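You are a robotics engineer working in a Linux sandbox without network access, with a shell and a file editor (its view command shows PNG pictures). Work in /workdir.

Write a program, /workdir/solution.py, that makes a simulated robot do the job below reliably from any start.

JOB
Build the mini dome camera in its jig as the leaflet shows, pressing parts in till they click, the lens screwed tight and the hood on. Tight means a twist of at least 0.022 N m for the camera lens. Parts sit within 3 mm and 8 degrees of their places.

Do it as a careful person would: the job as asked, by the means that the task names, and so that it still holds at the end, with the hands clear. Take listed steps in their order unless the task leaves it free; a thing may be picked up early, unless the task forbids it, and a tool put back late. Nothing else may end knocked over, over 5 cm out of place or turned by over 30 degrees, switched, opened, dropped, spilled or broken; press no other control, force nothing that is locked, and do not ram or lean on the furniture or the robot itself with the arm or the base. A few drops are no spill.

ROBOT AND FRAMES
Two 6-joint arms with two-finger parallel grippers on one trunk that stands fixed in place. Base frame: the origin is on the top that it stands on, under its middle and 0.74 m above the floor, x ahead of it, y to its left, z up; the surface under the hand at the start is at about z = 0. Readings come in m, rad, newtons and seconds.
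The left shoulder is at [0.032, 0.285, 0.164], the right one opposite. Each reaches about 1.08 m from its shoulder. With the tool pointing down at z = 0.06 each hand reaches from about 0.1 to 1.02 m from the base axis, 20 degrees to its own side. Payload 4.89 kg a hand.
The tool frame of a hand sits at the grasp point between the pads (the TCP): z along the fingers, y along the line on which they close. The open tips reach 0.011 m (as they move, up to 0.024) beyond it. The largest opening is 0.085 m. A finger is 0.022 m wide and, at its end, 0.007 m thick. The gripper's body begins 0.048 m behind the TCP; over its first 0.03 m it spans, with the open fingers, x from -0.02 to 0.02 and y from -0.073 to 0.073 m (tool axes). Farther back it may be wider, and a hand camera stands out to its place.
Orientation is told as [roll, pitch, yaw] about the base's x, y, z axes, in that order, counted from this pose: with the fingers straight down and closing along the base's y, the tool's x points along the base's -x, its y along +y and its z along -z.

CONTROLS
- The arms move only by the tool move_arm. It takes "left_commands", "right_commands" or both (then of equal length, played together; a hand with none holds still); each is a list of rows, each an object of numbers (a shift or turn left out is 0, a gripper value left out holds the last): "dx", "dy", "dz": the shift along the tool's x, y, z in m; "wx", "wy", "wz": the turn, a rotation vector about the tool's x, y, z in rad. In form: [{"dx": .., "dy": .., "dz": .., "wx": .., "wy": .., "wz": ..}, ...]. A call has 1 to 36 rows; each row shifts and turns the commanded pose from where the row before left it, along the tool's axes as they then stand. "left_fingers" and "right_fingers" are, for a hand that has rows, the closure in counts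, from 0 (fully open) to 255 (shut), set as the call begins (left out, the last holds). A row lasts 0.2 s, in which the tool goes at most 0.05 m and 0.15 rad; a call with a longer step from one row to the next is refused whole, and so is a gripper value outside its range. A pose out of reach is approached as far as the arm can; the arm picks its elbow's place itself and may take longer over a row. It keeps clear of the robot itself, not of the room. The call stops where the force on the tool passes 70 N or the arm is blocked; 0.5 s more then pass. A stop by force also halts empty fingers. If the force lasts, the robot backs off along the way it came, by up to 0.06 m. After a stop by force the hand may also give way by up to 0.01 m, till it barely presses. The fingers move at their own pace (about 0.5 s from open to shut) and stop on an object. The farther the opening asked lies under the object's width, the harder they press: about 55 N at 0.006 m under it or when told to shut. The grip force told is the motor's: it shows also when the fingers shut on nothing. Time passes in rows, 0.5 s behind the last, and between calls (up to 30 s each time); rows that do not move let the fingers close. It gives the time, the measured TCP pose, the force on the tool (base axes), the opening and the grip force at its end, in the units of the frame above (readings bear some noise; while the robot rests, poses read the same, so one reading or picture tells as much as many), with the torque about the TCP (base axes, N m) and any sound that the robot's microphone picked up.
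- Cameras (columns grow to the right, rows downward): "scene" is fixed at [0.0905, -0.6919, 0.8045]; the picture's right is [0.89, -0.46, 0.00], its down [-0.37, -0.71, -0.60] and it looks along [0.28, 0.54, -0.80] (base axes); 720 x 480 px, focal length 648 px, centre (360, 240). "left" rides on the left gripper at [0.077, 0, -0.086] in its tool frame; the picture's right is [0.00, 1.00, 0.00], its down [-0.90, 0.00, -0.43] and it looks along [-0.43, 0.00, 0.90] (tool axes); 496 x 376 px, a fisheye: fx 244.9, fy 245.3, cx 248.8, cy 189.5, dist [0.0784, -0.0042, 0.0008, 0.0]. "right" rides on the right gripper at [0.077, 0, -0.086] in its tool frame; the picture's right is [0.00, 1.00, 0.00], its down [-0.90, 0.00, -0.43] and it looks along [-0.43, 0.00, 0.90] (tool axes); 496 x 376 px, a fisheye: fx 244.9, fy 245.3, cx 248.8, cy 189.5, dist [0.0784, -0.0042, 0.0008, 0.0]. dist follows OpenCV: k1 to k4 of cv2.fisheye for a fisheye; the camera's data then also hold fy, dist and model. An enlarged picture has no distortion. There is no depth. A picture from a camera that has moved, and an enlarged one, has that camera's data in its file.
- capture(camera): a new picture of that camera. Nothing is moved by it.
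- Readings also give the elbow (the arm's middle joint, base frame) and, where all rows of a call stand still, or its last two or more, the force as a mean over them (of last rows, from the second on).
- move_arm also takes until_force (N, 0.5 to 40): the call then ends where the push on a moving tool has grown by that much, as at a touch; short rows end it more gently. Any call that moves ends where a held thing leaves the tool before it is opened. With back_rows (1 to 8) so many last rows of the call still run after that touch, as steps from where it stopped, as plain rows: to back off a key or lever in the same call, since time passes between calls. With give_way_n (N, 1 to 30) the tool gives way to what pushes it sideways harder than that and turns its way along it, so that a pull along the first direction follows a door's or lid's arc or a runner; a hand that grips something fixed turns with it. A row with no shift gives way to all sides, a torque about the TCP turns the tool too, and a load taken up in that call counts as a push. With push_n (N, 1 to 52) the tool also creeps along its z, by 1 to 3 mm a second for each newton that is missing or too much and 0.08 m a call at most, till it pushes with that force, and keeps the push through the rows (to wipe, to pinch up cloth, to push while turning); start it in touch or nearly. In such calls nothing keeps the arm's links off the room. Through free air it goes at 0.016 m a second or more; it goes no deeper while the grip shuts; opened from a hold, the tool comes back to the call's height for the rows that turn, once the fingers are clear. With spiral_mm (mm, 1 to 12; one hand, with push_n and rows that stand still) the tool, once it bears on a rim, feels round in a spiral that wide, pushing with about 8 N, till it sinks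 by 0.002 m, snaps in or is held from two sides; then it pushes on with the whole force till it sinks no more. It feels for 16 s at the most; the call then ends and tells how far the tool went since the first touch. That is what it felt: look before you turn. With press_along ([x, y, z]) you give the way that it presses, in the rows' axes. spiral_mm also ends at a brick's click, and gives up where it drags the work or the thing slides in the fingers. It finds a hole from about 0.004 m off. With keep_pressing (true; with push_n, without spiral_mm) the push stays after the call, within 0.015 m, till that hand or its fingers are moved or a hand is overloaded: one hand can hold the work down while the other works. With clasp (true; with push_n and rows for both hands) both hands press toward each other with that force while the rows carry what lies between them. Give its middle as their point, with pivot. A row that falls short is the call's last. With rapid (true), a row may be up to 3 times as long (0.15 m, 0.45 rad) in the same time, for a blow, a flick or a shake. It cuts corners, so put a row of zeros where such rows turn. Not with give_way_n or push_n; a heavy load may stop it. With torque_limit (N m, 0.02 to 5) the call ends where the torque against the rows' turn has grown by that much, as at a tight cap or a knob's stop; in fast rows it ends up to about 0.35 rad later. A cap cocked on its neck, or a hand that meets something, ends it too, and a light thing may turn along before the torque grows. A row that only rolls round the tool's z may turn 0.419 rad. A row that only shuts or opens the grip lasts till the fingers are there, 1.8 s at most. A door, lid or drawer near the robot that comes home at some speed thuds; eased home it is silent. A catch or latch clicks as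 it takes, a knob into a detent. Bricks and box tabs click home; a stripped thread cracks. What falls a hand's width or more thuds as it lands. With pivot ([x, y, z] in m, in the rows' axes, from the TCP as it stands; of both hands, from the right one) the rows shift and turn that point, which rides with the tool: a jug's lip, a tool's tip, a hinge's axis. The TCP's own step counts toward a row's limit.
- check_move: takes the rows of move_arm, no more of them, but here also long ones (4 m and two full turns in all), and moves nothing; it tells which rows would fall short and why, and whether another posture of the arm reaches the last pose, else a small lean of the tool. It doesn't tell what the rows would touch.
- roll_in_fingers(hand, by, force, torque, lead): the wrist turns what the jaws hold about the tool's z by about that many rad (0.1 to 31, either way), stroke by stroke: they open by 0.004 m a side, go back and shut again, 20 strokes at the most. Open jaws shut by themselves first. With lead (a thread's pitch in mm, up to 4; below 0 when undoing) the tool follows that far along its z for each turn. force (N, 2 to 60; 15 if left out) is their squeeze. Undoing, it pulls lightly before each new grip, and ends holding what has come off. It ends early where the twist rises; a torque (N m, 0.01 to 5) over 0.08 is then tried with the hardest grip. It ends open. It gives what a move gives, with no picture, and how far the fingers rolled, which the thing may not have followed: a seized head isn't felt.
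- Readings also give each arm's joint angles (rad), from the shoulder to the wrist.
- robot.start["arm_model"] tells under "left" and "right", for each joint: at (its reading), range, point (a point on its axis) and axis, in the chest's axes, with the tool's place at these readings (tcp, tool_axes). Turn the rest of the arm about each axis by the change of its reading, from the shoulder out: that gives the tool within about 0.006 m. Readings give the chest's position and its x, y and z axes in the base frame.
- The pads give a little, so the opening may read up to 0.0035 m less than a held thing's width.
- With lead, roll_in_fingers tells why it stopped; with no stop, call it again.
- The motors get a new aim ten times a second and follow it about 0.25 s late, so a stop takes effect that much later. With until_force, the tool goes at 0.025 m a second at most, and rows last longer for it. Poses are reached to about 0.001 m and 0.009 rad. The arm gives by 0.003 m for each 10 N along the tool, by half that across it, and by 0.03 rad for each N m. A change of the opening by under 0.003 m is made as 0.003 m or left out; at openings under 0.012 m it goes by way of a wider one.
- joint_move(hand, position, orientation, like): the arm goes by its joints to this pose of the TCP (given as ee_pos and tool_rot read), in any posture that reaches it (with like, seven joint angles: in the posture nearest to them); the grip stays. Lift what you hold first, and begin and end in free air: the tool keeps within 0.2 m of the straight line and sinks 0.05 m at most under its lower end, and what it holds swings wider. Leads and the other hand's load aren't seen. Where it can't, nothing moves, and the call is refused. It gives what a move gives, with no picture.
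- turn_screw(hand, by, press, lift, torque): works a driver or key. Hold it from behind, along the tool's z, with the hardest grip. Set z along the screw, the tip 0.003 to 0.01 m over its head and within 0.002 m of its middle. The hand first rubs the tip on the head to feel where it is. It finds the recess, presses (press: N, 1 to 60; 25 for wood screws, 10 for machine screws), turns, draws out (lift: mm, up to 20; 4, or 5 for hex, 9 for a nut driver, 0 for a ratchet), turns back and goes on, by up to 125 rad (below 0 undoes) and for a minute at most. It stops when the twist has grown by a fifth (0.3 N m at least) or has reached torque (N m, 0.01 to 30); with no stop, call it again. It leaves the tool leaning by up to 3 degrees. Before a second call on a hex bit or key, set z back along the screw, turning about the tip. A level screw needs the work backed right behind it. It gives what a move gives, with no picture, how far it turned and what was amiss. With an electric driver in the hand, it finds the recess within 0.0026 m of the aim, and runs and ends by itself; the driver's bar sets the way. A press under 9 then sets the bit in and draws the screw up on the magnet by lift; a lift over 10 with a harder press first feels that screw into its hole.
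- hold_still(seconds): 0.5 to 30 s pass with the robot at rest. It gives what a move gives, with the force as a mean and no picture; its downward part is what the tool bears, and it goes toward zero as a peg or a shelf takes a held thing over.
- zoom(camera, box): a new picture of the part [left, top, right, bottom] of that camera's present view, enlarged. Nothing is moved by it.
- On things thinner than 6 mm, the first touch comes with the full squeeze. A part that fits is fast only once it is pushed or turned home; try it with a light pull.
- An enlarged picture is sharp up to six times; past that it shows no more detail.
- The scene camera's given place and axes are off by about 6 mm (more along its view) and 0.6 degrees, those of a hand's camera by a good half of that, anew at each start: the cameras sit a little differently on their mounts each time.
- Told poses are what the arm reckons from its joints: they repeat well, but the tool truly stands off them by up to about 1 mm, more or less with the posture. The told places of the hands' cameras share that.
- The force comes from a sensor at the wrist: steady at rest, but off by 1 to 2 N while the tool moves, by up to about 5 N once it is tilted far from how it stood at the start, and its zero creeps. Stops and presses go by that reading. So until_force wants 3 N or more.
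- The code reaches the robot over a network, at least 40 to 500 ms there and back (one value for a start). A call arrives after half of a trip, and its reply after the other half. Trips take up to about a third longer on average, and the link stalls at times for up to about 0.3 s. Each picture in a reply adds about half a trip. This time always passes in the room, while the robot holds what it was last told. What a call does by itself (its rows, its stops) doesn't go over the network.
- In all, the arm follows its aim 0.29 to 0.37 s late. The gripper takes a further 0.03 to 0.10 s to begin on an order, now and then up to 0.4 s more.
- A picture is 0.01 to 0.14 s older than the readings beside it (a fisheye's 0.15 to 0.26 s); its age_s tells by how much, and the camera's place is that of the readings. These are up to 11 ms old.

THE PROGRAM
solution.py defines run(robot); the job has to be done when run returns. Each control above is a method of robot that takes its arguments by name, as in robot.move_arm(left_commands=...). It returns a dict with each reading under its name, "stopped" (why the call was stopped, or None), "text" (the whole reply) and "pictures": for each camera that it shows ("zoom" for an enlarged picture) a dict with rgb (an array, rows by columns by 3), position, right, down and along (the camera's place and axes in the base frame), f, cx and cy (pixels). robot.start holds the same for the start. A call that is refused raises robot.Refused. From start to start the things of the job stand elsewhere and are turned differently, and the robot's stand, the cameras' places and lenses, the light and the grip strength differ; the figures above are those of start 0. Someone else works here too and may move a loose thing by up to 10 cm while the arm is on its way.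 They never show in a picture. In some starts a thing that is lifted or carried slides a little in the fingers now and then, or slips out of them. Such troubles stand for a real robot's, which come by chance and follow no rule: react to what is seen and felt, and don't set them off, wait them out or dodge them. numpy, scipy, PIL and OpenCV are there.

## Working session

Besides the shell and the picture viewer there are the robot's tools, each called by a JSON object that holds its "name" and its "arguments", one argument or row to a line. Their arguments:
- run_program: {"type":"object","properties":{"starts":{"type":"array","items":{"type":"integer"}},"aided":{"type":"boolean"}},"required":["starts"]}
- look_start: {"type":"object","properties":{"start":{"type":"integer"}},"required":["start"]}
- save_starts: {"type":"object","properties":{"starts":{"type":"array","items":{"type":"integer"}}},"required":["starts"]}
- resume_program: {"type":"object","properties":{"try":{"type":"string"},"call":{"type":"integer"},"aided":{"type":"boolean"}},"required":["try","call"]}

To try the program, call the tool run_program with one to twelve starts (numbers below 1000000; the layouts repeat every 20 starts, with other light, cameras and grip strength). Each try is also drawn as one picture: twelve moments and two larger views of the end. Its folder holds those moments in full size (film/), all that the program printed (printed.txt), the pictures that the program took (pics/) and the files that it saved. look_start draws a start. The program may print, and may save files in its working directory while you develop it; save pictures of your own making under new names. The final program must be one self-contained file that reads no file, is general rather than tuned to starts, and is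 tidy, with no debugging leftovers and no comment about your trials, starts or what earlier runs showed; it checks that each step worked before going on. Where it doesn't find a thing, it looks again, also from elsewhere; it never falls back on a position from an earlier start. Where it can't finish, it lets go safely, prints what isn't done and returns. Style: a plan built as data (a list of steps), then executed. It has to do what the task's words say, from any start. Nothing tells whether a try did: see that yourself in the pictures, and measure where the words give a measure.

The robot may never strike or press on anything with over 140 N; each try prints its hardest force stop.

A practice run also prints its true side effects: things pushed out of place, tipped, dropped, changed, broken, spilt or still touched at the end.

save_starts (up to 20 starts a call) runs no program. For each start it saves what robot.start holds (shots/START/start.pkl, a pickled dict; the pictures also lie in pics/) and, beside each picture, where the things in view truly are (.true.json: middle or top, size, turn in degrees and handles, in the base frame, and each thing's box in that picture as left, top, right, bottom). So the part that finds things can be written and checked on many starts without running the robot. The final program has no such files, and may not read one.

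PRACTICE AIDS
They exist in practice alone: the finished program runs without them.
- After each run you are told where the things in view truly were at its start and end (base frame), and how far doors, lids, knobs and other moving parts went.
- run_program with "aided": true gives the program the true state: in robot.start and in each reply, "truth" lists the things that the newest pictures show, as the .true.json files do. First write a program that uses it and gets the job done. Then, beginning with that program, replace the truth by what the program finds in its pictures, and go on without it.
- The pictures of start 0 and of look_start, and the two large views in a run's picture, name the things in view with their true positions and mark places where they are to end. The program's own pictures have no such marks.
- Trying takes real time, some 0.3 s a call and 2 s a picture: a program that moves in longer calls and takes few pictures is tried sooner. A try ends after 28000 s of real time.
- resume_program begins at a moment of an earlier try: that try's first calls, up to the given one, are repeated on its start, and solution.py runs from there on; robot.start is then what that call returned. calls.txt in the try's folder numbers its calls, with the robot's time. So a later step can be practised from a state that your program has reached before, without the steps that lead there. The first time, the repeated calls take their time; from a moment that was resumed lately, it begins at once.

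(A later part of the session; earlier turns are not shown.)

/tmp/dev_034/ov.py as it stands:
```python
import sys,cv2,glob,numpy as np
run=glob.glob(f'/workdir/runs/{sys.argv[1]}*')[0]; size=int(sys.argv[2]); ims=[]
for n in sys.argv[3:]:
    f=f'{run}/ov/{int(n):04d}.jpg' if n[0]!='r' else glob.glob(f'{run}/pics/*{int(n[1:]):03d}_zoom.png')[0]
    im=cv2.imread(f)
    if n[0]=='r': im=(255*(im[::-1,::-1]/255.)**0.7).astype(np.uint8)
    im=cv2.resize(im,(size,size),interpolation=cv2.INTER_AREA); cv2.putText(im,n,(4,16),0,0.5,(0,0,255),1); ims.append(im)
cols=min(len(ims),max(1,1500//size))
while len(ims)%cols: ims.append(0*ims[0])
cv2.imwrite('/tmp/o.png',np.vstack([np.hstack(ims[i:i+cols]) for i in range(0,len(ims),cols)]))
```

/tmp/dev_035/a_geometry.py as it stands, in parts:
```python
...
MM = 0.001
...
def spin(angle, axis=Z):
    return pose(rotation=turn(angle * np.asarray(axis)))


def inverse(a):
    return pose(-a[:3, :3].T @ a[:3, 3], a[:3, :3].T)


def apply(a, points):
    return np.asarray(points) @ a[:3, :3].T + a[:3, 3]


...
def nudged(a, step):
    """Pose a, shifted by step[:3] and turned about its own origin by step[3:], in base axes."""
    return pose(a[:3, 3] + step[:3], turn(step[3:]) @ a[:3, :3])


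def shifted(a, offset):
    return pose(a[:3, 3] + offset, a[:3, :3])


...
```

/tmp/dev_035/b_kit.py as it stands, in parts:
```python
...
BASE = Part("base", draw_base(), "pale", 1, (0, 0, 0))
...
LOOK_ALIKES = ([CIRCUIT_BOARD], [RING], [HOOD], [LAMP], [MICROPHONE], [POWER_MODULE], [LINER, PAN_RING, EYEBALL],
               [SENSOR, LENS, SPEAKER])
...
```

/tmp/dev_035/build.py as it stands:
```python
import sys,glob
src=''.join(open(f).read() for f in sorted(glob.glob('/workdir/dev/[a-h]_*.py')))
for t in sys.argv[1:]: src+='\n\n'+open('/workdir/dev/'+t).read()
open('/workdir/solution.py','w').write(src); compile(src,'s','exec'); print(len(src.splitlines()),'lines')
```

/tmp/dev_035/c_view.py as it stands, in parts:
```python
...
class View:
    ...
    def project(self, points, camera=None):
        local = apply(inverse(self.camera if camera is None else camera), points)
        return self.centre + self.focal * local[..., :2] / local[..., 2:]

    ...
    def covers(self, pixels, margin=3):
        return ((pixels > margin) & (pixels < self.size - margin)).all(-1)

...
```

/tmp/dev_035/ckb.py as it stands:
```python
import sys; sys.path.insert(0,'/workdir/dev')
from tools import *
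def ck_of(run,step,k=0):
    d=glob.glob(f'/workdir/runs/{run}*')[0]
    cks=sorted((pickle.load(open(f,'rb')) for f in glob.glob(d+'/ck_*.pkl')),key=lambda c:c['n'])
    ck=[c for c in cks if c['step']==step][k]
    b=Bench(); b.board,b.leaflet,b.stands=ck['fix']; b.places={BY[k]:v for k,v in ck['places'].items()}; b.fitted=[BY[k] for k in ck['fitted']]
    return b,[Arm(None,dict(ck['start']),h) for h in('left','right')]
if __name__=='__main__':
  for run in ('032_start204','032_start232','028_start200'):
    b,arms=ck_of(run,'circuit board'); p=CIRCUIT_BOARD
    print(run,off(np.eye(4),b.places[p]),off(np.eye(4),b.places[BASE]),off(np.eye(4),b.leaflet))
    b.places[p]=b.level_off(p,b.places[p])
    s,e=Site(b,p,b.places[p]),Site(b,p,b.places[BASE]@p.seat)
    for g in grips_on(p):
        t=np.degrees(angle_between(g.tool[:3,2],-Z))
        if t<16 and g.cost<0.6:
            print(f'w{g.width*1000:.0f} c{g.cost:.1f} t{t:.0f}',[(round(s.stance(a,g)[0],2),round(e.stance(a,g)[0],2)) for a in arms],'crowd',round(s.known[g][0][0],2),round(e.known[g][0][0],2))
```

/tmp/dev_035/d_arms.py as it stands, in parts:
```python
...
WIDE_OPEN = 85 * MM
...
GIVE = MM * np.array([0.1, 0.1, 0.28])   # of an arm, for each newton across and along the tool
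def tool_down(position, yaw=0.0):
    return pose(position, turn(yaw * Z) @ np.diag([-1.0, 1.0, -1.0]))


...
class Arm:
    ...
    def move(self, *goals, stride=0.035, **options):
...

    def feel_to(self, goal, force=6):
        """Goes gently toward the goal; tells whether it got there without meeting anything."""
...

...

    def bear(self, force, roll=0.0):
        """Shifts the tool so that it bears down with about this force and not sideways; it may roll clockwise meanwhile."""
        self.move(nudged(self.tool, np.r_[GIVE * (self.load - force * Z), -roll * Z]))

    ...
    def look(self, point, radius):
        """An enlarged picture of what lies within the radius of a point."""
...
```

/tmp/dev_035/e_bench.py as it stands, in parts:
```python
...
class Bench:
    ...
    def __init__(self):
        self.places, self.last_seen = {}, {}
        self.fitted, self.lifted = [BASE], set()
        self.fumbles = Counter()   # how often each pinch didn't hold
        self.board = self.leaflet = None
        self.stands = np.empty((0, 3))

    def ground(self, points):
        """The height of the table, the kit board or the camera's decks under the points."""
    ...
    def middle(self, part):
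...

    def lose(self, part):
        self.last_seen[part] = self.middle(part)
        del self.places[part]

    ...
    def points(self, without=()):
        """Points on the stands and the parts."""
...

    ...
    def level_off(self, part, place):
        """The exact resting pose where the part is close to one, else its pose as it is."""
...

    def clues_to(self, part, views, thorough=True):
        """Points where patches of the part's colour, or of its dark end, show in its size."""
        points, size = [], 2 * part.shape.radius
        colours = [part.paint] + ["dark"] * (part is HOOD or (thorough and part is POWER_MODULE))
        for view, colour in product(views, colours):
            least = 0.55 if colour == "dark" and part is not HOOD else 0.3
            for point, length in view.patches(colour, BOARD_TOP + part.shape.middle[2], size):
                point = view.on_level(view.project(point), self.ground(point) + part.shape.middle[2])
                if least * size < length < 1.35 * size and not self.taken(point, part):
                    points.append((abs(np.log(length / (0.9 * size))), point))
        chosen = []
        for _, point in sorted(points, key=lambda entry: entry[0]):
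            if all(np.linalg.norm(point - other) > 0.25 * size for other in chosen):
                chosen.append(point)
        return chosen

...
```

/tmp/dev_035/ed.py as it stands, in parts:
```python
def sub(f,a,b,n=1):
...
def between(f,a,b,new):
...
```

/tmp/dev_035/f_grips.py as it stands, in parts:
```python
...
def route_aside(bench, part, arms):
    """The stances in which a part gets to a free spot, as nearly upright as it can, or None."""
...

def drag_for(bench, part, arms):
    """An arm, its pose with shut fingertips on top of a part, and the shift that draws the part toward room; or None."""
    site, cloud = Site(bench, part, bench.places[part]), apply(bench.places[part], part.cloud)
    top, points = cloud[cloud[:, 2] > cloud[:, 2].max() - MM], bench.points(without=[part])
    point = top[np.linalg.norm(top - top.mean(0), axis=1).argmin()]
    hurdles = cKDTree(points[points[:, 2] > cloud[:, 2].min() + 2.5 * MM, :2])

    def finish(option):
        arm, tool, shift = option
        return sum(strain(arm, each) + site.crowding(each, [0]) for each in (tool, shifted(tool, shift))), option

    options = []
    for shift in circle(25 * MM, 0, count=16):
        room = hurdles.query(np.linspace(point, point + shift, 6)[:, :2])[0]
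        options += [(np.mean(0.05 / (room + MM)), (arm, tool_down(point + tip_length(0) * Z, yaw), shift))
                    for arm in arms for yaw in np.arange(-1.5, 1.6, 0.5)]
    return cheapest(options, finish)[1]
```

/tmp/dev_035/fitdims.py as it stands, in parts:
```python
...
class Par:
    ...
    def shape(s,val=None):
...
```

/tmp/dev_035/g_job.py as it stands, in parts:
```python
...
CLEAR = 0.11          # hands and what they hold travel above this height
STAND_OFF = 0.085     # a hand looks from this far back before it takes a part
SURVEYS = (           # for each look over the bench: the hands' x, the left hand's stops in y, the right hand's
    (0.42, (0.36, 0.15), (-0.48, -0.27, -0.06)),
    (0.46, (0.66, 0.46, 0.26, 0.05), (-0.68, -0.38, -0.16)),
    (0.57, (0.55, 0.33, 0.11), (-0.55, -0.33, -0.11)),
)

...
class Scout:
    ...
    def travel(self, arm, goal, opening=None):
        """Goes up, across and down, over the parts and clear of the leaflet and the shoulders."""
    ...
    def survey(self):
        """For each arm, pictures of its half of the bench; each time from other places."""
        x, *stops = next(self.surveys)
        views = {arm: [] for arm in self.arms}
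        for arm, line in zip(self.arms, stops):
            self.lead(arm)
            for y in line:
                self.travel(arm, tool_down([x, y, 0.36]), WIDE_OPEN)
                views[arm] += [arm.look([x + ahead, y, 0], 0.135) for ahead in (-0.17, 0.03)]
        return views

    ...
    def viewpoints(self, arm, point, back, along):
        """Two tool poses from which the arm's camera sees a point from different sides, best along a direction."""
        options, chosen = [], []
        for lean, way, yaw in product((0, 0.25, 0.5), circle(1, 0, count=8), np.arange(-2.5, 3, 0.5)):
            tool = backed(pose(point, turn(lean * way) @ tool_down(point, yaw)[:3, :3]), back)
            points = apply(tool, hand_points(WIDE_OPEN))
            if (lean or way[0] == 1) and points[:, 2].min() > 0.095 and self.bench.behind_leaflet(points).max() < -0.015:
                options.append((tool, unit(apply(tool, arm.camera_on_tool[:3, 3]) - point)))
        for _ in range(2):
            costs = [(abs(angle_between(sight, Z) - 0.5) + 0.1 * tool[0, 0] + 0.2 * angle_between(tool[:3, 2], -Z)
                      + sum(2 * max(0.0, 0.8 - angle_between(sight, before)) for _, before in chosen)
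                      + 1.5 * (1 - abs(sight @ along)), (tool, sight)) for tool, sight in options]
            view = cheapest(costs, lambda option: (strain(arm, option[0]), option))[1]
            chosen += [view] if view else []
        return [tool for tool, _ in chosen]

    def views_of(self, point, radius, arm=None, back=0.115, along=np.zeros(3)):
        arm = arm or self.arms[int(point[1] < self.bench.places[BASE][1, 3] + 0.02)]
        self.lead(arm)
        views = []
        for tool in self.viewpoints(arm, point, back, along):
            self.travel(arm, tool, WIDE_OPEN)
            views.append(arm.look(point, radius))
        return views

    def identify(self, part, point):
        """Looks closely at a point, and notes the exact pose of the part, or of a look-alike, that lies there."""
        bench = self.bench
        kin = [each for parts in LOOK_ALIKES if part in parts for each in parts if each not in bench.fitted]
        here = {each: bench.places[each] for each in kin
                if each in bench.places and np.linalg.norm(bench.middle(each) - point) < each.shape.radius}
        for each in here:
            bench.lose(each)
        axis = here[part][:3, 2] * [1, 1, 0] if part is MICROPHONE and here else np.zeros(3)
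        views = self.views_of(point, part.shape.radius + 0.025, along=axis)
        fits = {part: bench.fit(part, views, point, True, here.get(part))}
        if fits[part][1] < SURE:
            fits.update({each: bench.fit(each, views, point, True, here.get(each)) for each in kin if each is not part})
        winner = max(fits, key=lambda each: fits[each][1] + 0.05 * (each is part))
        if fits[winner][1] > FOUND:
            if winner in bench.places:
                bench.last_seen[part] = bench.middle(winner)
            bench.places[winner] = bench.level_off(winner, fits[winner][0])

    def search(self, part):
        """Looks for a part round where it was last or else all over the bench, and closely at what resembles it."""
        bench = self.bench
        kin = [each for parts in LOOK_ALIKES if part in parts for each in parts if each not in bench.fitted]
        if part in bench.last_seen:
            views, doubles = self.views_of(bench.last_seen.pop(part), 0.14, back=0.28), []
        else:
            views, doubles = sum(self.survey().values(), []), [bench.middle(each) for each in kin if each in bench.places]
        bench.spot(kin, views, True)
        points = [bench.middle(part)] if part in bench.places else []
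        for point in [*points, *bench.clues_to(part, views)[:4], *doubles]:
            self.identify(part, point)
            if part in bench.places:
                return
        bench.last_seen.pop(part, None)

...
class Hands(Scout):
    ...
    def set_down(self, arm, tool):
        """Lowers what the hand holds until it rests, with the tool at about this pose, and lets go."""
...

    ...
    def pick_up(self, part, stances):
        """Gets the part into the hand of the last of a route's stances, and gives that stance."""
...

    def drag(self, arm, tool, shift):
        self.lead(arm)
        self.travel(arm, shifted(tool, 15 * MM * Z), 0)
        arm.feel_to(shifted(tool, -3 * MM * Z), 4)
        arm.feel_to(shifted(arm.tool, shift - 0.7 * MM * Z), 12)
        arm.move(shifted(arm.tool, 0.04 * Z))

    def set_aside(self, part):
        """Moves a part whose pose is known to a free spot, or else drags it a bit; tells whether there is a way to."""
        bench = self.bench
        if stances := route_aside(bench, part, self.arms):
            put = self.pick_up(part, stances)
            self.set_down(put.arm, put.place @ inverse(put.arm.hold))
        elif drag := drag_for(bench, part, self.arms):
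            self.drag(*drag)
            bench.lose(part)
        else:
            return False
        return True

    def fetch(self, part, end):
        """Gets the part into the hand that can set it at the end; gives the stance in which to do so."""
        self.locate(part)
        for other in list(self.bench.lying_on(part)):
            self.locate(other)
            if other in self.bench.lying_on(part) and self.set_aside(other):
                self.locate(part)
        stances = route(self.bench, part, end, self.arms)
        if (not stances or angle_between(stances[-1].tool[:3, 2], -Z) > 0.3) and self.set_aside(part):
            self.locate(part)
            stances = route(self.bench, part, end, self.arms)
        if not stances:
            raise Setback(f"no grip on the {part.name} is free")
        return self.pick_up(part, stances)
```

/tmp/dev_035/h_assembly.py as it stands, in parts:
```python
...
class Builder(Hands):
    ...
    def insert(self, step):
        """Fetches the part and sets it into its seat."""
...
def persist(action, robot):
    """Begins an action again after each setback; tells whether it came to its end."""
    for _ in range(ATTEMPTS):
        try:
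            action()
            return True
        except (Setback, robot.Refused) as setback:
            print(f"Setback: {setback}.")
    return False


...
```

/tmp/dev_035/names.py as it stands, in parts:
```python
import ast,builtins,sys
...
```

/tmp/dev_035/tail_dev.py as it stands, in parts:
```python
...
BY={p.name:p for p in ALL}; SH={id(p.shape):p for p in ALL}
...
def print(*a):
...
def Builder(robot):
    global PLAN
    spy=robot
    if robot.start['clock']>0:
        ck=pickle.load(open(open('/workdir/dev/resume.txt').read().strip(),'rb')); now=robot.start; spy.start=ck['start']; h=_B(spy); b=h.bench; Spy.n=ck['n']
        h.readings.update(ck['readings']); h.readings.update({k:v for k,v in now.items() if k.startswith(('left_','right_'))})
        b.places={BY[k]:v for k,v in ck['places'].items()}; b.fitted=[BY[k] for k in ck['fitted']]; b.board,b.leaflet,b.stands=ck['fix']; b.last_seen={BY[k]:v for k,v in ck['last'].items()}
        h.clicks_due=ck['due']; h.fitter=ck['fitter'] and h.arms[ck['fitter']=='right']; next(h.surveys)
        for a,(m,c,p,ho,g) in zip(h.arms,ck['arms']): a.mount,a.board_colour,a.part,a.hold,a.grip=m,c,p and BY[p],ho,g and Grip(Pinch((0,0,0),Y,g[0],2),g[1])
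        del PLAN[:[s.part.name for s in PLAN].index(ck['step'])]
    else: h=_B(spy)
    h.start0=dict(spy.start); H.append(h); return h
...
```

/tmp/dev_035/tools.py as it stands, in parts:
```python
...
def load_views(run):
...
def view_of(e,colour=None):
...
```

View /tmp/o.png

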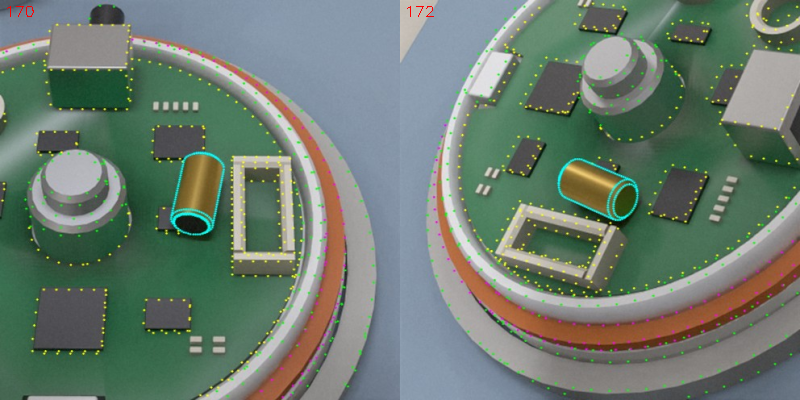

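```bash
cd /workdir/dev; export OMP_NUM_THREADS=1 OPENBLAS_NUM_THREADS=1; cat ed.py; cat > e.py <<'E'
from ed import *
sub('g_job.py','''SURVEYS = (           # for each look over the bench: the hands' x, the left hand's stops in y, the right hand's
    (0.42, (0.36, 0.15), (-0.48, -0.27, -0.06)),
    (0.46, (0.66, 0.46, 0.26, 0.05), (-0.68, -0.38, -0.16)),
    (0.57, (0.55, 0.33, 0.11), (-0.55, -0.33, -0.11)),
)''','''SURVEYS = (           # for each look over the bench: the hands' x and backward lean, the left hand's stops in y, the right hand's
    (0.42, 0.0, (0.36, 0.15), (-0.48, -0.27, -0.06)),
    (0.42, 0.35, (0.5, 0.3, 0.1), (-0.55, -0.32, -0.1)),
    (0.46, 0.0, (0.66, 0.46, 0.26, 0.05), (-0.68, -0.38, -0.16)),
    (0.57, 0.0, (0.55, 0.33, 0.11), (-0.55, -0.33, -0.11)),
)''')
sub('g_job.py','x, *stops = next(self.surveys)','x, lean, *stops = next(self.surveys)')
sub('g_job.py','''                self.travel(arm, tool_down([x, y, 0.36]), WIDE_OPEN)
                views[arm] += [arm.look([x + ahead, y, 0], 0.135) for ahead in (-0.17, 0.03)]''',
'''                tool = tool_down([x, y, 0.36]) @ spin(lean, Y)
                self.travel(arm, tool, WIDE_OPEN)
                views[arm] += [arm.look(apply(tool, [behind, 0, 0.36]), 0.135) for behind in (0.17, -0.03)]''')
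sub('g_job.py','''            bench.places[winner] = bench.level_off(winner, fits[winner][0])
''','''            bench.places[winner] = bench.level_off(winner, fits[winner][0])
        else:
            bench.false_clues.append(point)
''')
sub('g_job.py','''        points = [bench.middle(part)] if part in bench.places else []
        for point in [*points, *bench.clues_to(part, views)[:4], *doubles]:''',
'''        points = [bench.middle(part)] if part in bench.places else []
        if part in bench.lifted:
            points.append(apply(bench.places[BASE] @ part.seat, part.shape.middle))
        clues = sorted(bench.clues_to(part, views), key=bench.times_refuted)
        for point in [*points, *clues[:4], *doubles]:''')
sub('g_job.py','''"""Looks for a part round where it was last or else all over the bench, and closely at what resembles it."""''',
'''"""Looks for a part round where it was last or else all over the bench, then closely wherever it may be."""''')
sub('e_bench.py','''        self.board = self.leaflet = None
''','''        self.false_clues = []      # points at which a close look showed no part
        self.board = self.leaflet = None
''')
sub('e_bench.py','''    def clues_to(self, part, views, thorough=True):''','''    def times_refuted(self, point):
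        return sum(np.linalg.norm(point - other) < 0.03 for other in self.false_clues)

    def clues_to(self, part, views, thorough=True):''')
sub('e_bench.py','''    def lose(self, part):''','''    def loose_kin(self, part):
        return [each for parts in LOOK_ALIKES if part in parts for each in parts if each not in self.fitted]

    def lose(self, part):''')
s=open('g_job.py').read()
old='''        bench = self.bench
        kin = [each for parts in LOOK_ALIKES if part in parts for each in parts if each not in bench.fitted]
'''
assert s.count(old)==2
open('g_job.py','w').write(s.replace(old,'        bench, kin = self.bench, self.bench.loose_kin(part)\n'))
sub('g_job.py','''        arm.feel_to(shifted(arm.tool, shift - 0.7 * MM * Z), 12)
''','''        arm.bear(4)
        for _ in range(8):
            arm.bear(7, shift=shift / 8)
''')
sub('g_job.py','''    def drag(self, arm, tool, shift):
''','''    def drag(self, arm, tool, shift):
        """Draws a part along under the shut fingertips."""
''')
sub('d_arms.py','''    def bear(self, force, roll=0.0):
        """Shifts the tool so that it bears down with about this force and not sideways; it may roll clockwise meanwhile."""
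        self.move(nudged(self.tool, np.r_[GIVE * (self.load - force * Z), -roll * Z]))''',
'''    def bear(self, force, roll=0.0, shift=0.0):
        """Makes the tool bear down with about this force and not sideways; it may roll clockwise or shift meanwhile."""
        self.move(nudged(self.tool, np.r_[GIVE * (self.load - force * Z) + shift, -roll * Z]))''')
sub('h_assembly.py','except (Setback, robot.Refused) as setback:','except (Setback, robot.Refused, np.linalg.LinAlgError) as setback:')
E
python3 e.py; echo "LIMIT[:]=520,5" > tail_short.py; python3 build.py tail_dev.py tail_short.py; python3 names.py; echo /workdir/runs/037_start302/ck_164.pkl > resume.txt
```

```text
def sub(f,a,b,n=1):
    s=open(f).read(); assert s.count(a)>=1,(f,a); assert n!=1 or s.count(a)==1,(f,a); open(f,'w').write(s.replace(a,b))
def between(f,a,b,new):
    s=open(f).read(); i=s.index(a); j=s.index(b,i); open(f,'w').write(s[:i]+new+s[j:])
2016 lines
unused __getattr__
unused json
```

{"name": "resume_program", "arguments": {
  "try": "037_start302",
  "call": 164,
  "aided": true
}}

```text
start 302: the program ran to its end; ended at 523 s after 73 calls; force stops 0; side effects: staff tee is still touched; picture: runs/038_start302/film.png
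truly, at the start (base frame, m): sealing ring middle [0.42, 0.212, 0.027], turned -90.0 degrees; infrared lamp ring middle [0.4, -0.25, 0.021], turned -90.0 degrees; dome liner middle [0.322, -0.388, 0.022], turned 75.0 degrees; round circuit board middle [0.409, 0.129, 0.023], turned -169.0 degrees; power module middle [0.387, 0.304, 0.003], turned -11.0 degrees; speaker middle [0.52, 0.218, 0.007], turned 123.0 degrees; microphone middle [0.296, 0.191, 0.012], turned -29.0 degrees; pan ring middle [0.444, -0.417, 0.024], turned -172.0 degrees; camera eyeball middle [0.334, -0.253, 0.022], turned -153.0 degrees; image sensor middle [0.482, -0.144, 0.017], turned 178.0 degrees; camera lens middle [0.438, -0.16, 0.016], turned 62.0 degrees; mini dome hood middle [0.44, -0.07, 0.047], turned -90.0 degrees; dome leaflet middle [0.62, -0.073, 0.133], turned -90.0 degrees; dome kit board middle [0.355, -0.07, 0.011], turned -90.0 degrees; mini dome base middle [0.302, -0.07, 0.024], turned -90.0 degrees; teal t-shirt middle [0.371, 0.614, 0.046], its own corners (two of the hem, then the upper outer ends) [[0.414, 0.712, 0.002], [0.395, 0.68, 0.001], [0.331, 0.71, 0.031], [0.346, 0.71, 0.004]], the middle of its top edge [0.35, 0.555, 0.079], 12% lying open
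truly, at the end (base frame, m): sealing ring middle [0.296, -0.069, 0.02], turned -96.0 degrees; infrared lamp ring middle [0.4, -0.25, 0.021], turned -90.0 degrees; dome liner middle [0.322, -0.388, 0.022], turned 75.0 degrees; round circuit board middle [0.296, -0.07, 0.029], turned -90.0 degrees; power module middle [0.387, 0.304, 0.003], turned -11.0 degrees; speaker middle [0.52, 0.218, 0.007], turned 123.0 degrees; microphone middle [0.299, -0.092, 0.028], turned 81.0 degrees; pan ring middle [0.444, -0.417, 0.024], turned -172.0 degrees; camera eyeball middle [0.334, -0.253, 0.022], turned -153.0 degrees; image sensor middle [0.482, -0.144, 0.017], turned 178.0 degrees; camera lens middle [0.438, -0.16, 0.016], turned 62.0 degrees; mini dome hood middle [0.412, -0.025, 0.047], turned -90.0 degrees; teal t-shirt middle [0.371, 0.614, 0.045], its own corners (two of the hem, then the upper outer ends) [[0.414, 0.712, 0.002], [0.395, 0.68, 0.001], [0.331, 0.71, 0.031], [0.346, 0.71, 0.004]], the middle of its top edge [0.35, 0.555, 0.079], 12% lying open
WATCHDOG
Setback: the microphone is nowhere to be seen. fitted 2
```

```bash
cd /workdir; tail -8 runs/038_start302/log.txt | cut -c1-160; grep 'move' runs/038_start302/log.txt | grep -E ', 3[56][0-9]\.[0-9]\]' | cut -c1-150 | head -24
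```

```text
  #230 509s move r 11 fingers=0 p[570.5, -330.7, 360.1] F[1.2, -0.2, -0.7] Tz-0.03 w85.1 g0 
  #231 look right
  #232 look right
  #233 513s move r 11 fingers=0 p[569.9, -109.7, 359.5] F[0.9, -0.1, -0.6] Tz-0.03 w85.1 g0 
  #234 look right
  #235 look right
IDENTIFY microphone
  #236 518s move r 15  p[501.4, -360.5, 600.9] F[1.0, 0.4, -0.2] Tz-0.02 w85.1 g0 
  #170 415s move l 13 fingers=0 p[419.6, 500.6, 360.9] F[0.3, -0.1, -1.4] Tz0.01 w85.1 g0 
  #173 418s move l 10 fingers=0 p[420.0, 300.4, 359.9] F[0.3, 0.7, -1.4] Tz0.03 w85.1 g0 
  #176 422s move l 10 fingers=0 p[420.6, 99.6, 360.3] F[-0.2, 1.2, -1.1] Tz0.09 w85.1 g0 
  #180 430s move r 14 fingers=0 p[420.9, -550.3, 360.7] F[0.7, -0.2, -0.6] Tz-0.02 w85.1 g0 
  #183 433s move r 11 fingers=0 p[419.1, -320.6, 360.4] F[0.7, 0.3, -1.3] Tz-0.01 w85.1 g0 
  #186 437s move r 11 fingers=0 p[418.3, -99.7, 360.0] F[0.5, 0.0, -1.2] Tz-0.05 w85.1 g0 
  #190 446s move l 15 fingers=0 p[460.7, 661.2, 360.6] F[-0.2, 0.0, 0.2] Tz0.01 w85.1 g0 
  #193 449s move l 10 fingers=0 p[459.9, 459.7, 359.5] F[-0.4, 0.5, 0.1] Tz-0.01 w85.1 g0 
  #196 452s move l 10 fingers=0 p[459.4, 260.6, 360.3] F[0.2, 0.6, 0.0] Tz-0.01 w85.1 g0 
  #199 456s move l 11 fingers=0 p[460.9, 49.6, 359.9] F[-0.2, 1.0, 0.1] Tz-0.02 w85.1 g0 
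  #203 464s move r 16 fingers=0 p[460.0, -680.0, 359.1] F[1.7, 0.4, -0.8] Tz-0.02 w85.1 g0 
  #206 468s move r 13 fingers=0 p[461.7, -380.5, 360.8] F[0.6, -0.5, -0.8] Tz0.0 w85.1 g0 
  #209 472s move r 11 fingers=0 p[459.6, -159.2, 359.6] F[0.7, -0.7, 0.0] Tz-0.03 w85.1 g0 
  #217 491s move l 15 fingers=0 p[570.0, 549.7, 359.5] F[0.0, 0.2, 0.0] Tz-0.01 w85.1 g0 
  #220 495s move l 11 fingers=0 p[569.5, 330.3, 360.5] F[0.2, 0.2, -0.2] Tz-0.01 w85.1 g0 
  #223 498s move l 11 fingers=0 p[569.5, 110.0, 360.1] F[-0.4, 0.2, 0.1] Tz0.0 w85.1 g0 
  #227 506s move r 13 fingers=0 p[569.1, -550.0, 359.6] F[1.2, -0.2, -0.3] Tz-0.04 w85.1 g0 
  #230 509s move r 11 fingers=0 p[570.5, -330.7, 360.1] F[1.2, -0.2, -0.7] Tz-0.03 w85.1 g0 
  #233 513s move r 11 fingers=0 p[569.9, -109.7, 359.5] F[0.9, -0.1, -0.6] Tz-0.03 w85.1 g0 
```

View /workdir/runs/038_start302/film.png

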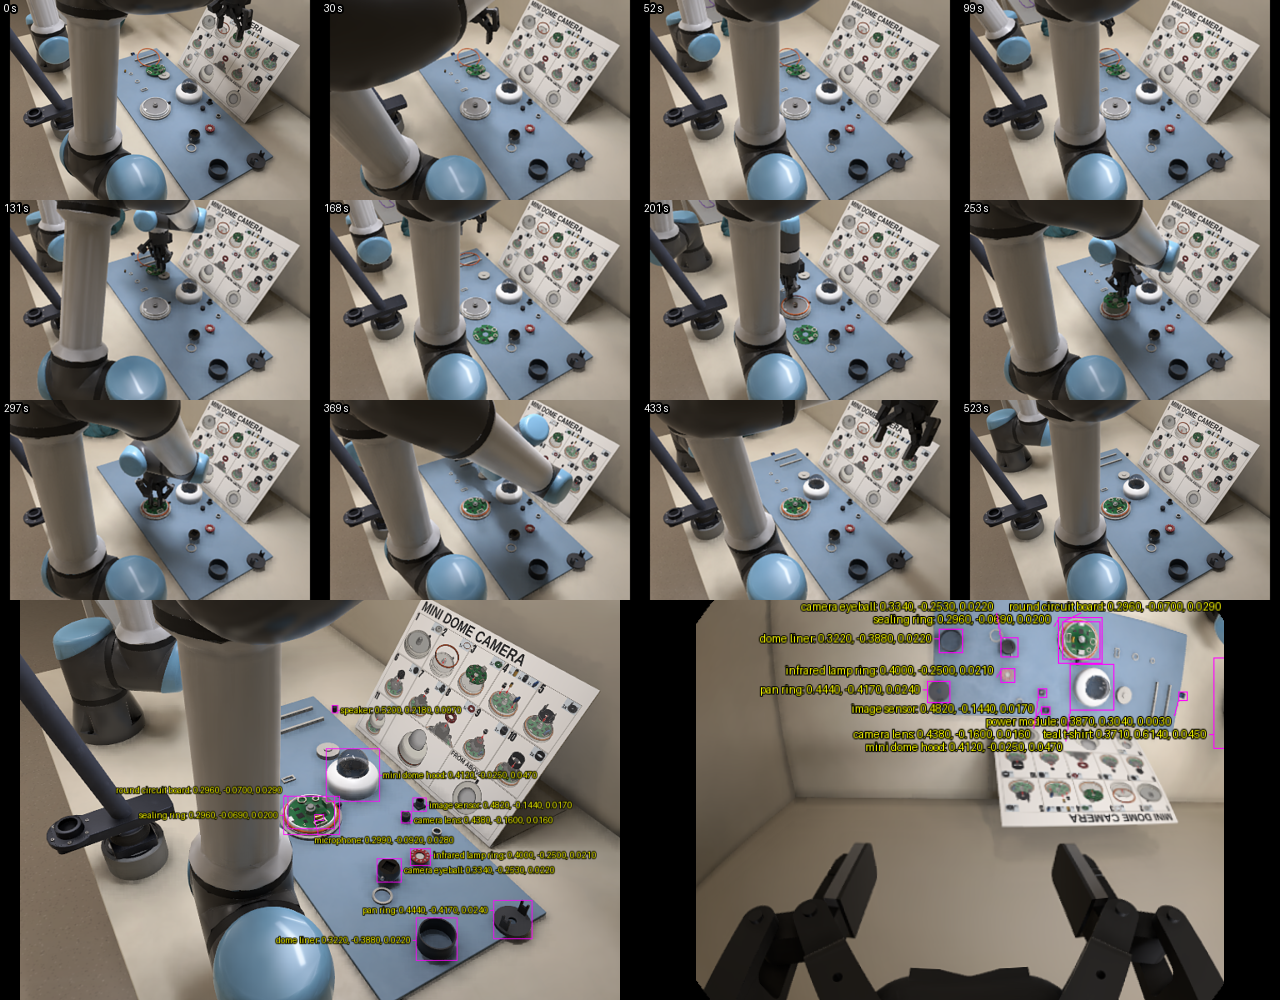

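```bash
cd /workdir/dev; export OMP_NUM_THREADS=1 OPENBLAS_NUM_THREADS=1; cat > e.py <<'E'
from ed import *
sub('g_job.py','''STAND_OFF = 0.085     # a hand looks from this far back before it takes a part
''','''STAND_OFF = 0.085     # a hand looks from this far back before it takes a part
CLOSE_LOOK, WARY_LOOK, WIDE_LOOK = 0.115, 0.2, 0.28   # and so at the kit, at something unknown beside it, and round about
''')
sub('g_job.py','''        options, chosen = [], []
''','''        options, chosen, lowest = [], [], min(0.14, back - 0.02)
''')
sub('g_job.py','points[:, 2].min() > 0.095 and','points[:, 2].min() > lowest and')
sub('g_job.py','arm=None, back=0.115,','arm=None, back=CLOSE_LOOK,')
sub('g_job.py','''        views = self.views_of(point, part.shape.radius + 0.025, along=axis)
''','''        back = CLOSE_LOOK if here or bench.ground(point) > 0 else WARY_LOOK
        views = self.views_of(point, part.shape.radius + 0.025, back=back, along=axis)
''')
sub('g_job.py','0.14, back=0.28)','0.14, back=WIDE_LOOK)')
sub('tail_dev.py',"h.clicks_due=ck['due'];","b.lifted={BY[ck['step']]}; h.clicks_due=ck['due'];")
E
python3 e.py; echo "LIMIT[:]=800,5" > tail_short.py; python3 build.py tail_dev.py tail_short.py; python3 names.py
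cat > /tmp/t3.py <<'E'
import sys; sys.path.insert(0,'/workdir/dev')
from ckb import *
es=load_views('038_start302'); es=list(es.values()) if isinstance(es,dict) else es
xs=np.arange(0.48,-0.05,-0.04); ys=np.arange(0.8,-0.81,-0.02)
G=np.stack(np.meshgrid(xs,ys,[0.01],indexing='ij'),-1)[:,:,0]
cov=np.zeros(G.shape[:2],int)
for e in es:
    if 170<e['n']<189:
        v=view_of(e); cov+=v.covers(v.project(G),20)
for x,r in zip(xs,cov): print(f'{x:5.2f}',''.join(str(c) if c else '.' for c in r))
E
python3 /tmp/t3.py
```

```text
2018 lines
unused __getattr__
unused json
 0.48 .................................................................................
 0.44 .........111111111122211111112221111111222111111112211111111122111111111111......
 0.40 .........111111111122211111112221111111222111111112211111111122111111111111......
 0.36 .........111111111122211111112221111111222111111112211111111122111111111111......
 0.32 ........12222222223444322222344432222234443222222344322222223443222222222221.....
 0.28 ........12222222223444322222344432222234443222222344322222223443222222222221.....
 0.24 ........12222222223444322222344432222234443222222344322222223443222222222211.....
 0.20 ........1222222222344432222234443222223444322222234432222222334322222222221......
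 0.16 ........1111111111222221111122222111112222211111122221111111222211111111111......
 0.12 ........1111111111222221111122222111112222211111122221111111122211111111111......
 0.08 ........1111111111222221111122222111112222211111122221111111122211111111111......
 0.04 ........11111111112222211111222221111122222111111222211111111111.................
 0.00 .................................................................................
-0.04 .................................................................................
```

{"name": "resume_program", "arguments": {
  "try": "037_start302",
  "call": 164,
  "aided": true
}}

```text
start 302: the program ran to its end; ended at 724 s after 89 calls; force stops 0; side effects: none; picture: runs/039_start302/film.png
truly, at the start (base frame, m): sealing ring middle [0.42, 0.212, 0.027], turned -90.0 degrees; infrared lamp ring middle [0.4, -0.25, 0.021], turned -90.0 degrees; dome liner middle [0.322, -0.388, 0.022], turned 75.0 degrees; round circuit board middle [0.409, 0.129, 0.023], turned -169.0 degrees; power module middle [0.387, 0.304, 0.003], turned -11.0 degrees; speaker middle [0.52, 0.218, 0.007], turned 123.0 degrees; microphone middle [0.296, 0.191, 0.012], turned -29.0 degrees; pan ring middle [0.444, -0.417, 0.024], turned -172.0 degrees; camera eyeball middle [0.334, -0.253, 0.022], turned -153.0 degrees; image sensor middle [0.482, -0.144, 0.017], turned 178.0 degrees; camera lens middle [0.438, -0.16, 0.016], turned 62.0 degrees; mini dome hood middle [0.44, -0.07, 0.047], turned -90.0 degrees; dome leaflet middle [0.62, -0.073, 0.133], turned -90.0 degrees; dome kit board middle [0.355, -0.07, 0.011], turned -90.0 degrees; mini dome base middle [0.302, -0.07, 0.024], turned -90.0 degrees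; teal t-shirt middle [0.371, 0.614, 0.046], its own corners (two of the hem, then the upper outer ends) [[0.414, 0.712, 0.002], [0.395, 0.68, 0.001], [0.331, 0.71, 0.031], [0.346, 0.71, 0.004]], the middle of its top edge [0.35, 0.555, 0.079], 12% lying open
truly, at the end (base frame, m): sealing ring middle [0.295, -0.069, 0.02], turned -97.0 degrees; infrared lamp ring middle [0.4, -0.25, 0.021], turned -90.0 degrees; dome liner middle [0.322, -0.388, 0.022], turned 75.0 degrees; round circuit board middle [0.295, -0.069, 0.029], turned -91.0 degrees; power module middle [0.387, 0.304, 0.003], turned -11.0 degrees; speaker middle [0.52, 0.218, 0.007], turned 123.0 degrees; microphone middle [0.295, -0.093, 0.028], turned 97.0 degrees; pan ring middle [0.444, -0.417, 0.024], turned -172.0 degrees; camera eyeball middle [0.334, -0.253, 0.022], turned -153.0 degrees; image sensor middle [0.482, -0.144, 0.017], turned 178.0 degrees; camera lens middle [0.438, -0.16, 0.016], turned 62.0 degrees; mini dome hood middle [0.411, -0.025, 0.047], turned -90.0 degrees; mini dome base middle [0.302, -0.07, 0.024], turned -91.0 degrees; dome kit board middle [0.355, -0.07, 0.011], turned -90.0 degrees; dome leaflet middle [0.62, -0.073, 0.133], turned -90.0 degrees
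WATCHDOG
Setback: no grip on the microphone is free. Setback: no grip on the microphone is free. Setback: no grip on the microphone is free. Setback: no grip on the microphone is free. Setback: no grip on the microphone is free. Setback: no grip on the microphone is free. fitted 2
```

```bash
cd /workdir; grep -v '^  #' runs/039_start302/log.txt | grep -E 'DRAG|fit|TAKE' | cut -c1-150 | head -14; awk '/^DRAG/{n++; if(n<=1)c=13} c&&c--' runs/039_start302/log.txt | cut -c1-120; grep look runs/039_start302/log.txt | tail -2;  python3 dev/ov.py 039_start302 400 $(grep look runs/039_start302/log.txt | tail -2 | sed 's/.*#//; s/ .*//' | tr '\n' ' ') >/dev/null 2>&1
```

```text
   fit microphone ([299.5, -91.9, 27.8], [-0.99, 0.16, 0.01]) 0.76 truth ([299.0, -92.0, 28.0], 81.0, 90)
DRAG
   fit microphone ([298.0, -91.7, 27.8], [-0.98, 0.2, 0.0]) 0.66 truth ([297.0, -92.0, 28.0], 78.0, 90)
   fit microphone ([298.0, -91.9, 27.6], [-0.98, 0.2, 0.01]) 0.75 truth ([297.0, -92.0, 28.0], 78.0, 90)
DRAG
   fit microphone ([293.1, -90.4, 27.8], [-1.0, -0.04, 0.01]) 0.7 truth ([293.0, -90.0, 28.0], 92.0, 90)
   fit microphone ([293.3, -90.2, 28.0], [-1.0, -0.04, 0.0]) 0.76 truth ([293.0, -90.0, 28.0], 92.0, 90)
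   fit microphone ([293.1, -90.2, 27.7], [-1.0, -0.04, 0.01]) 0.75 truth ([293.0, -90.0, 28.0], 92.0, 90)
   fit microphone ([293.2, -90.1, 28.2], [-1.0, -0.05, 0.01]) 0.7 truth ([293.0, -90.0, 28.0], 92.0, 90)
   fit microphone ([293.2, -90.4, 27.9], [-1.0, -0.04, 0.01]) 0.75 truth ([293.0, -90.0, 28.0], 92.0, 90)
DRAG
   fit microphone ([296.2, -93.6, 27.9], [-0.99, -0.12, 0.0]) 0.73 truth ([295.0, -93.0, 28.0], 97.0, 90)
DRAG
  #173 442s move r 20 fingers=255 p[299.5, -90.7, 71.1] F[1.0, -0.5, 0.5] Tz0.0 w0.0 g39 
  #174 444s move r 7 until_force=4 p[299.3, -90.3, 55.5] F[1.0, -0.1, 0.4] Tz-0.01 w0.0 g39 || stopped in row 7 (right h
  #175 445s move r 3  p[299.3, -90.3, 55.4] F[0.4, -0.3, 2.3] Tz0.01 w0.0 g39 
  #176 446s move r 3  p[297.9, -88.9, 55.2] F[3.2, -1.1, 4.2] Tz0.02 w0.0 g39 
  #177 448s move r 3  p[296.0, -88.4, 55.2] F[5.0, -1.5, 6.5] Tz0.0 w0.0 g39 
  #178 449s move r 3  p[294.4, -87.8, 55.2] F[7.4, -4.5, 6.9] Tz-0.07 w0.0 g39 
  #179 451s move r 3  p[291.5, -87.4, 55.6] F[5.7, -5.7, 7.2] Tz-0.08 w0.0 g40 
  #180 452s move r 3  p[290.3, -87.5, 55.9] F[8.6, -8.0, 8.8] Tz-0.14 w0.0 g39 
  #181 453s move r 3  p[288.7, -87.2, 56.2] F[11.8, -9.1, 7.0] Tz-0.21 w0.0 g39 
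  #182 455s move r 3  p[288.0, -87.1, 56.4] F[13.6, -11.7, 9.0] Tz-0.24 w0.0 g39 
  #183 456s move r 3  p[284.5, -86.9, 56.4] F[5.3, -7.9, 8.7] Tz-0.11 w0.0 g39 
  #184 458s move r 4  p[281.7, -85.0, 93.1] F[1.1, 0.6, -1.3] Tz-0.05 w0.0 g39 
  #250 look right
  #252 look right
```

View /tmp/o.png

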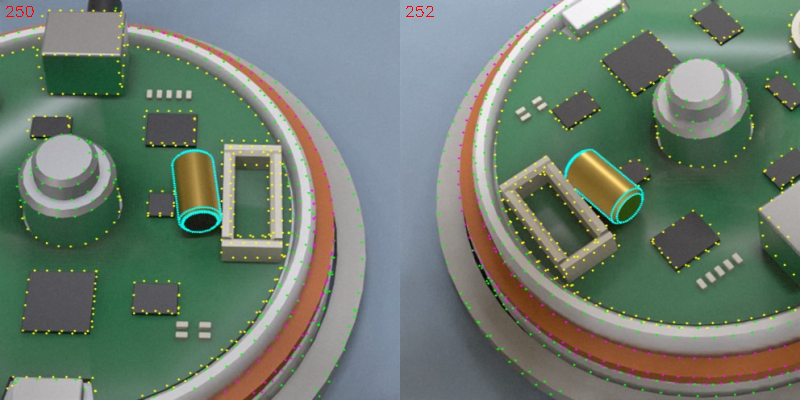

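```bash
cd /workdir/dev; export OMP_NUM_THREADS=1 OPENBLAS_NUM_THREADS=1; cat > e.py <<'E'
from ed import *
s=open('f_grips.py').read(); open('f_grips.py','w').write(s[:s.index('\n\ndef drag_for')])
between('g_job.py','    def drag(self','    def fetch(self','''    def set_aside(self, part):
        """Moves a part whose pose is known to a free spot; tells whether there is a way to."""
        stances = route_aside(self.bench, part, self.arms)
        if stances:
            put = self.pick_up(part, stances)
            self.set_down(put.arm, put.place @ inverse(put.arm.hold))
        return bool(stances)

''')
sub('d_arms.py','''    def bear(self, force, roll=0.0, shift=0.0):
        """Makes the tool bear down with about this force and not sideways; it may roll clockwise or shift meanwhile."""
        self.move(nudged(self.tool, np.r_[GIVE * (self.load - force * Z) + shift, -roll * Z]))''','''    def bear(self, force, roll=0.0):
        """Shifts the tool so that it bears down with about this force and not sideways; it may roll clockwise meanwhile."""
        self.move(nudged(self.tool, np.r_[GIVE * (self.load - force * Z), -roll * Z]))''')
sub('tail_dev.py',"'drag',","")
E
python3 e.py; python3 build.py; python3 names.py; python3 build.py tail_dev.py tail_drop.py; tail -4 f_grips.py
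```

```text
1858 lines
1995 lines
        stances = route(bench, part, bench.resting(part, shortest_turn(down, -Z), spot), arms, any_yaw=True)
        if stances:
            return stances
    return None
```

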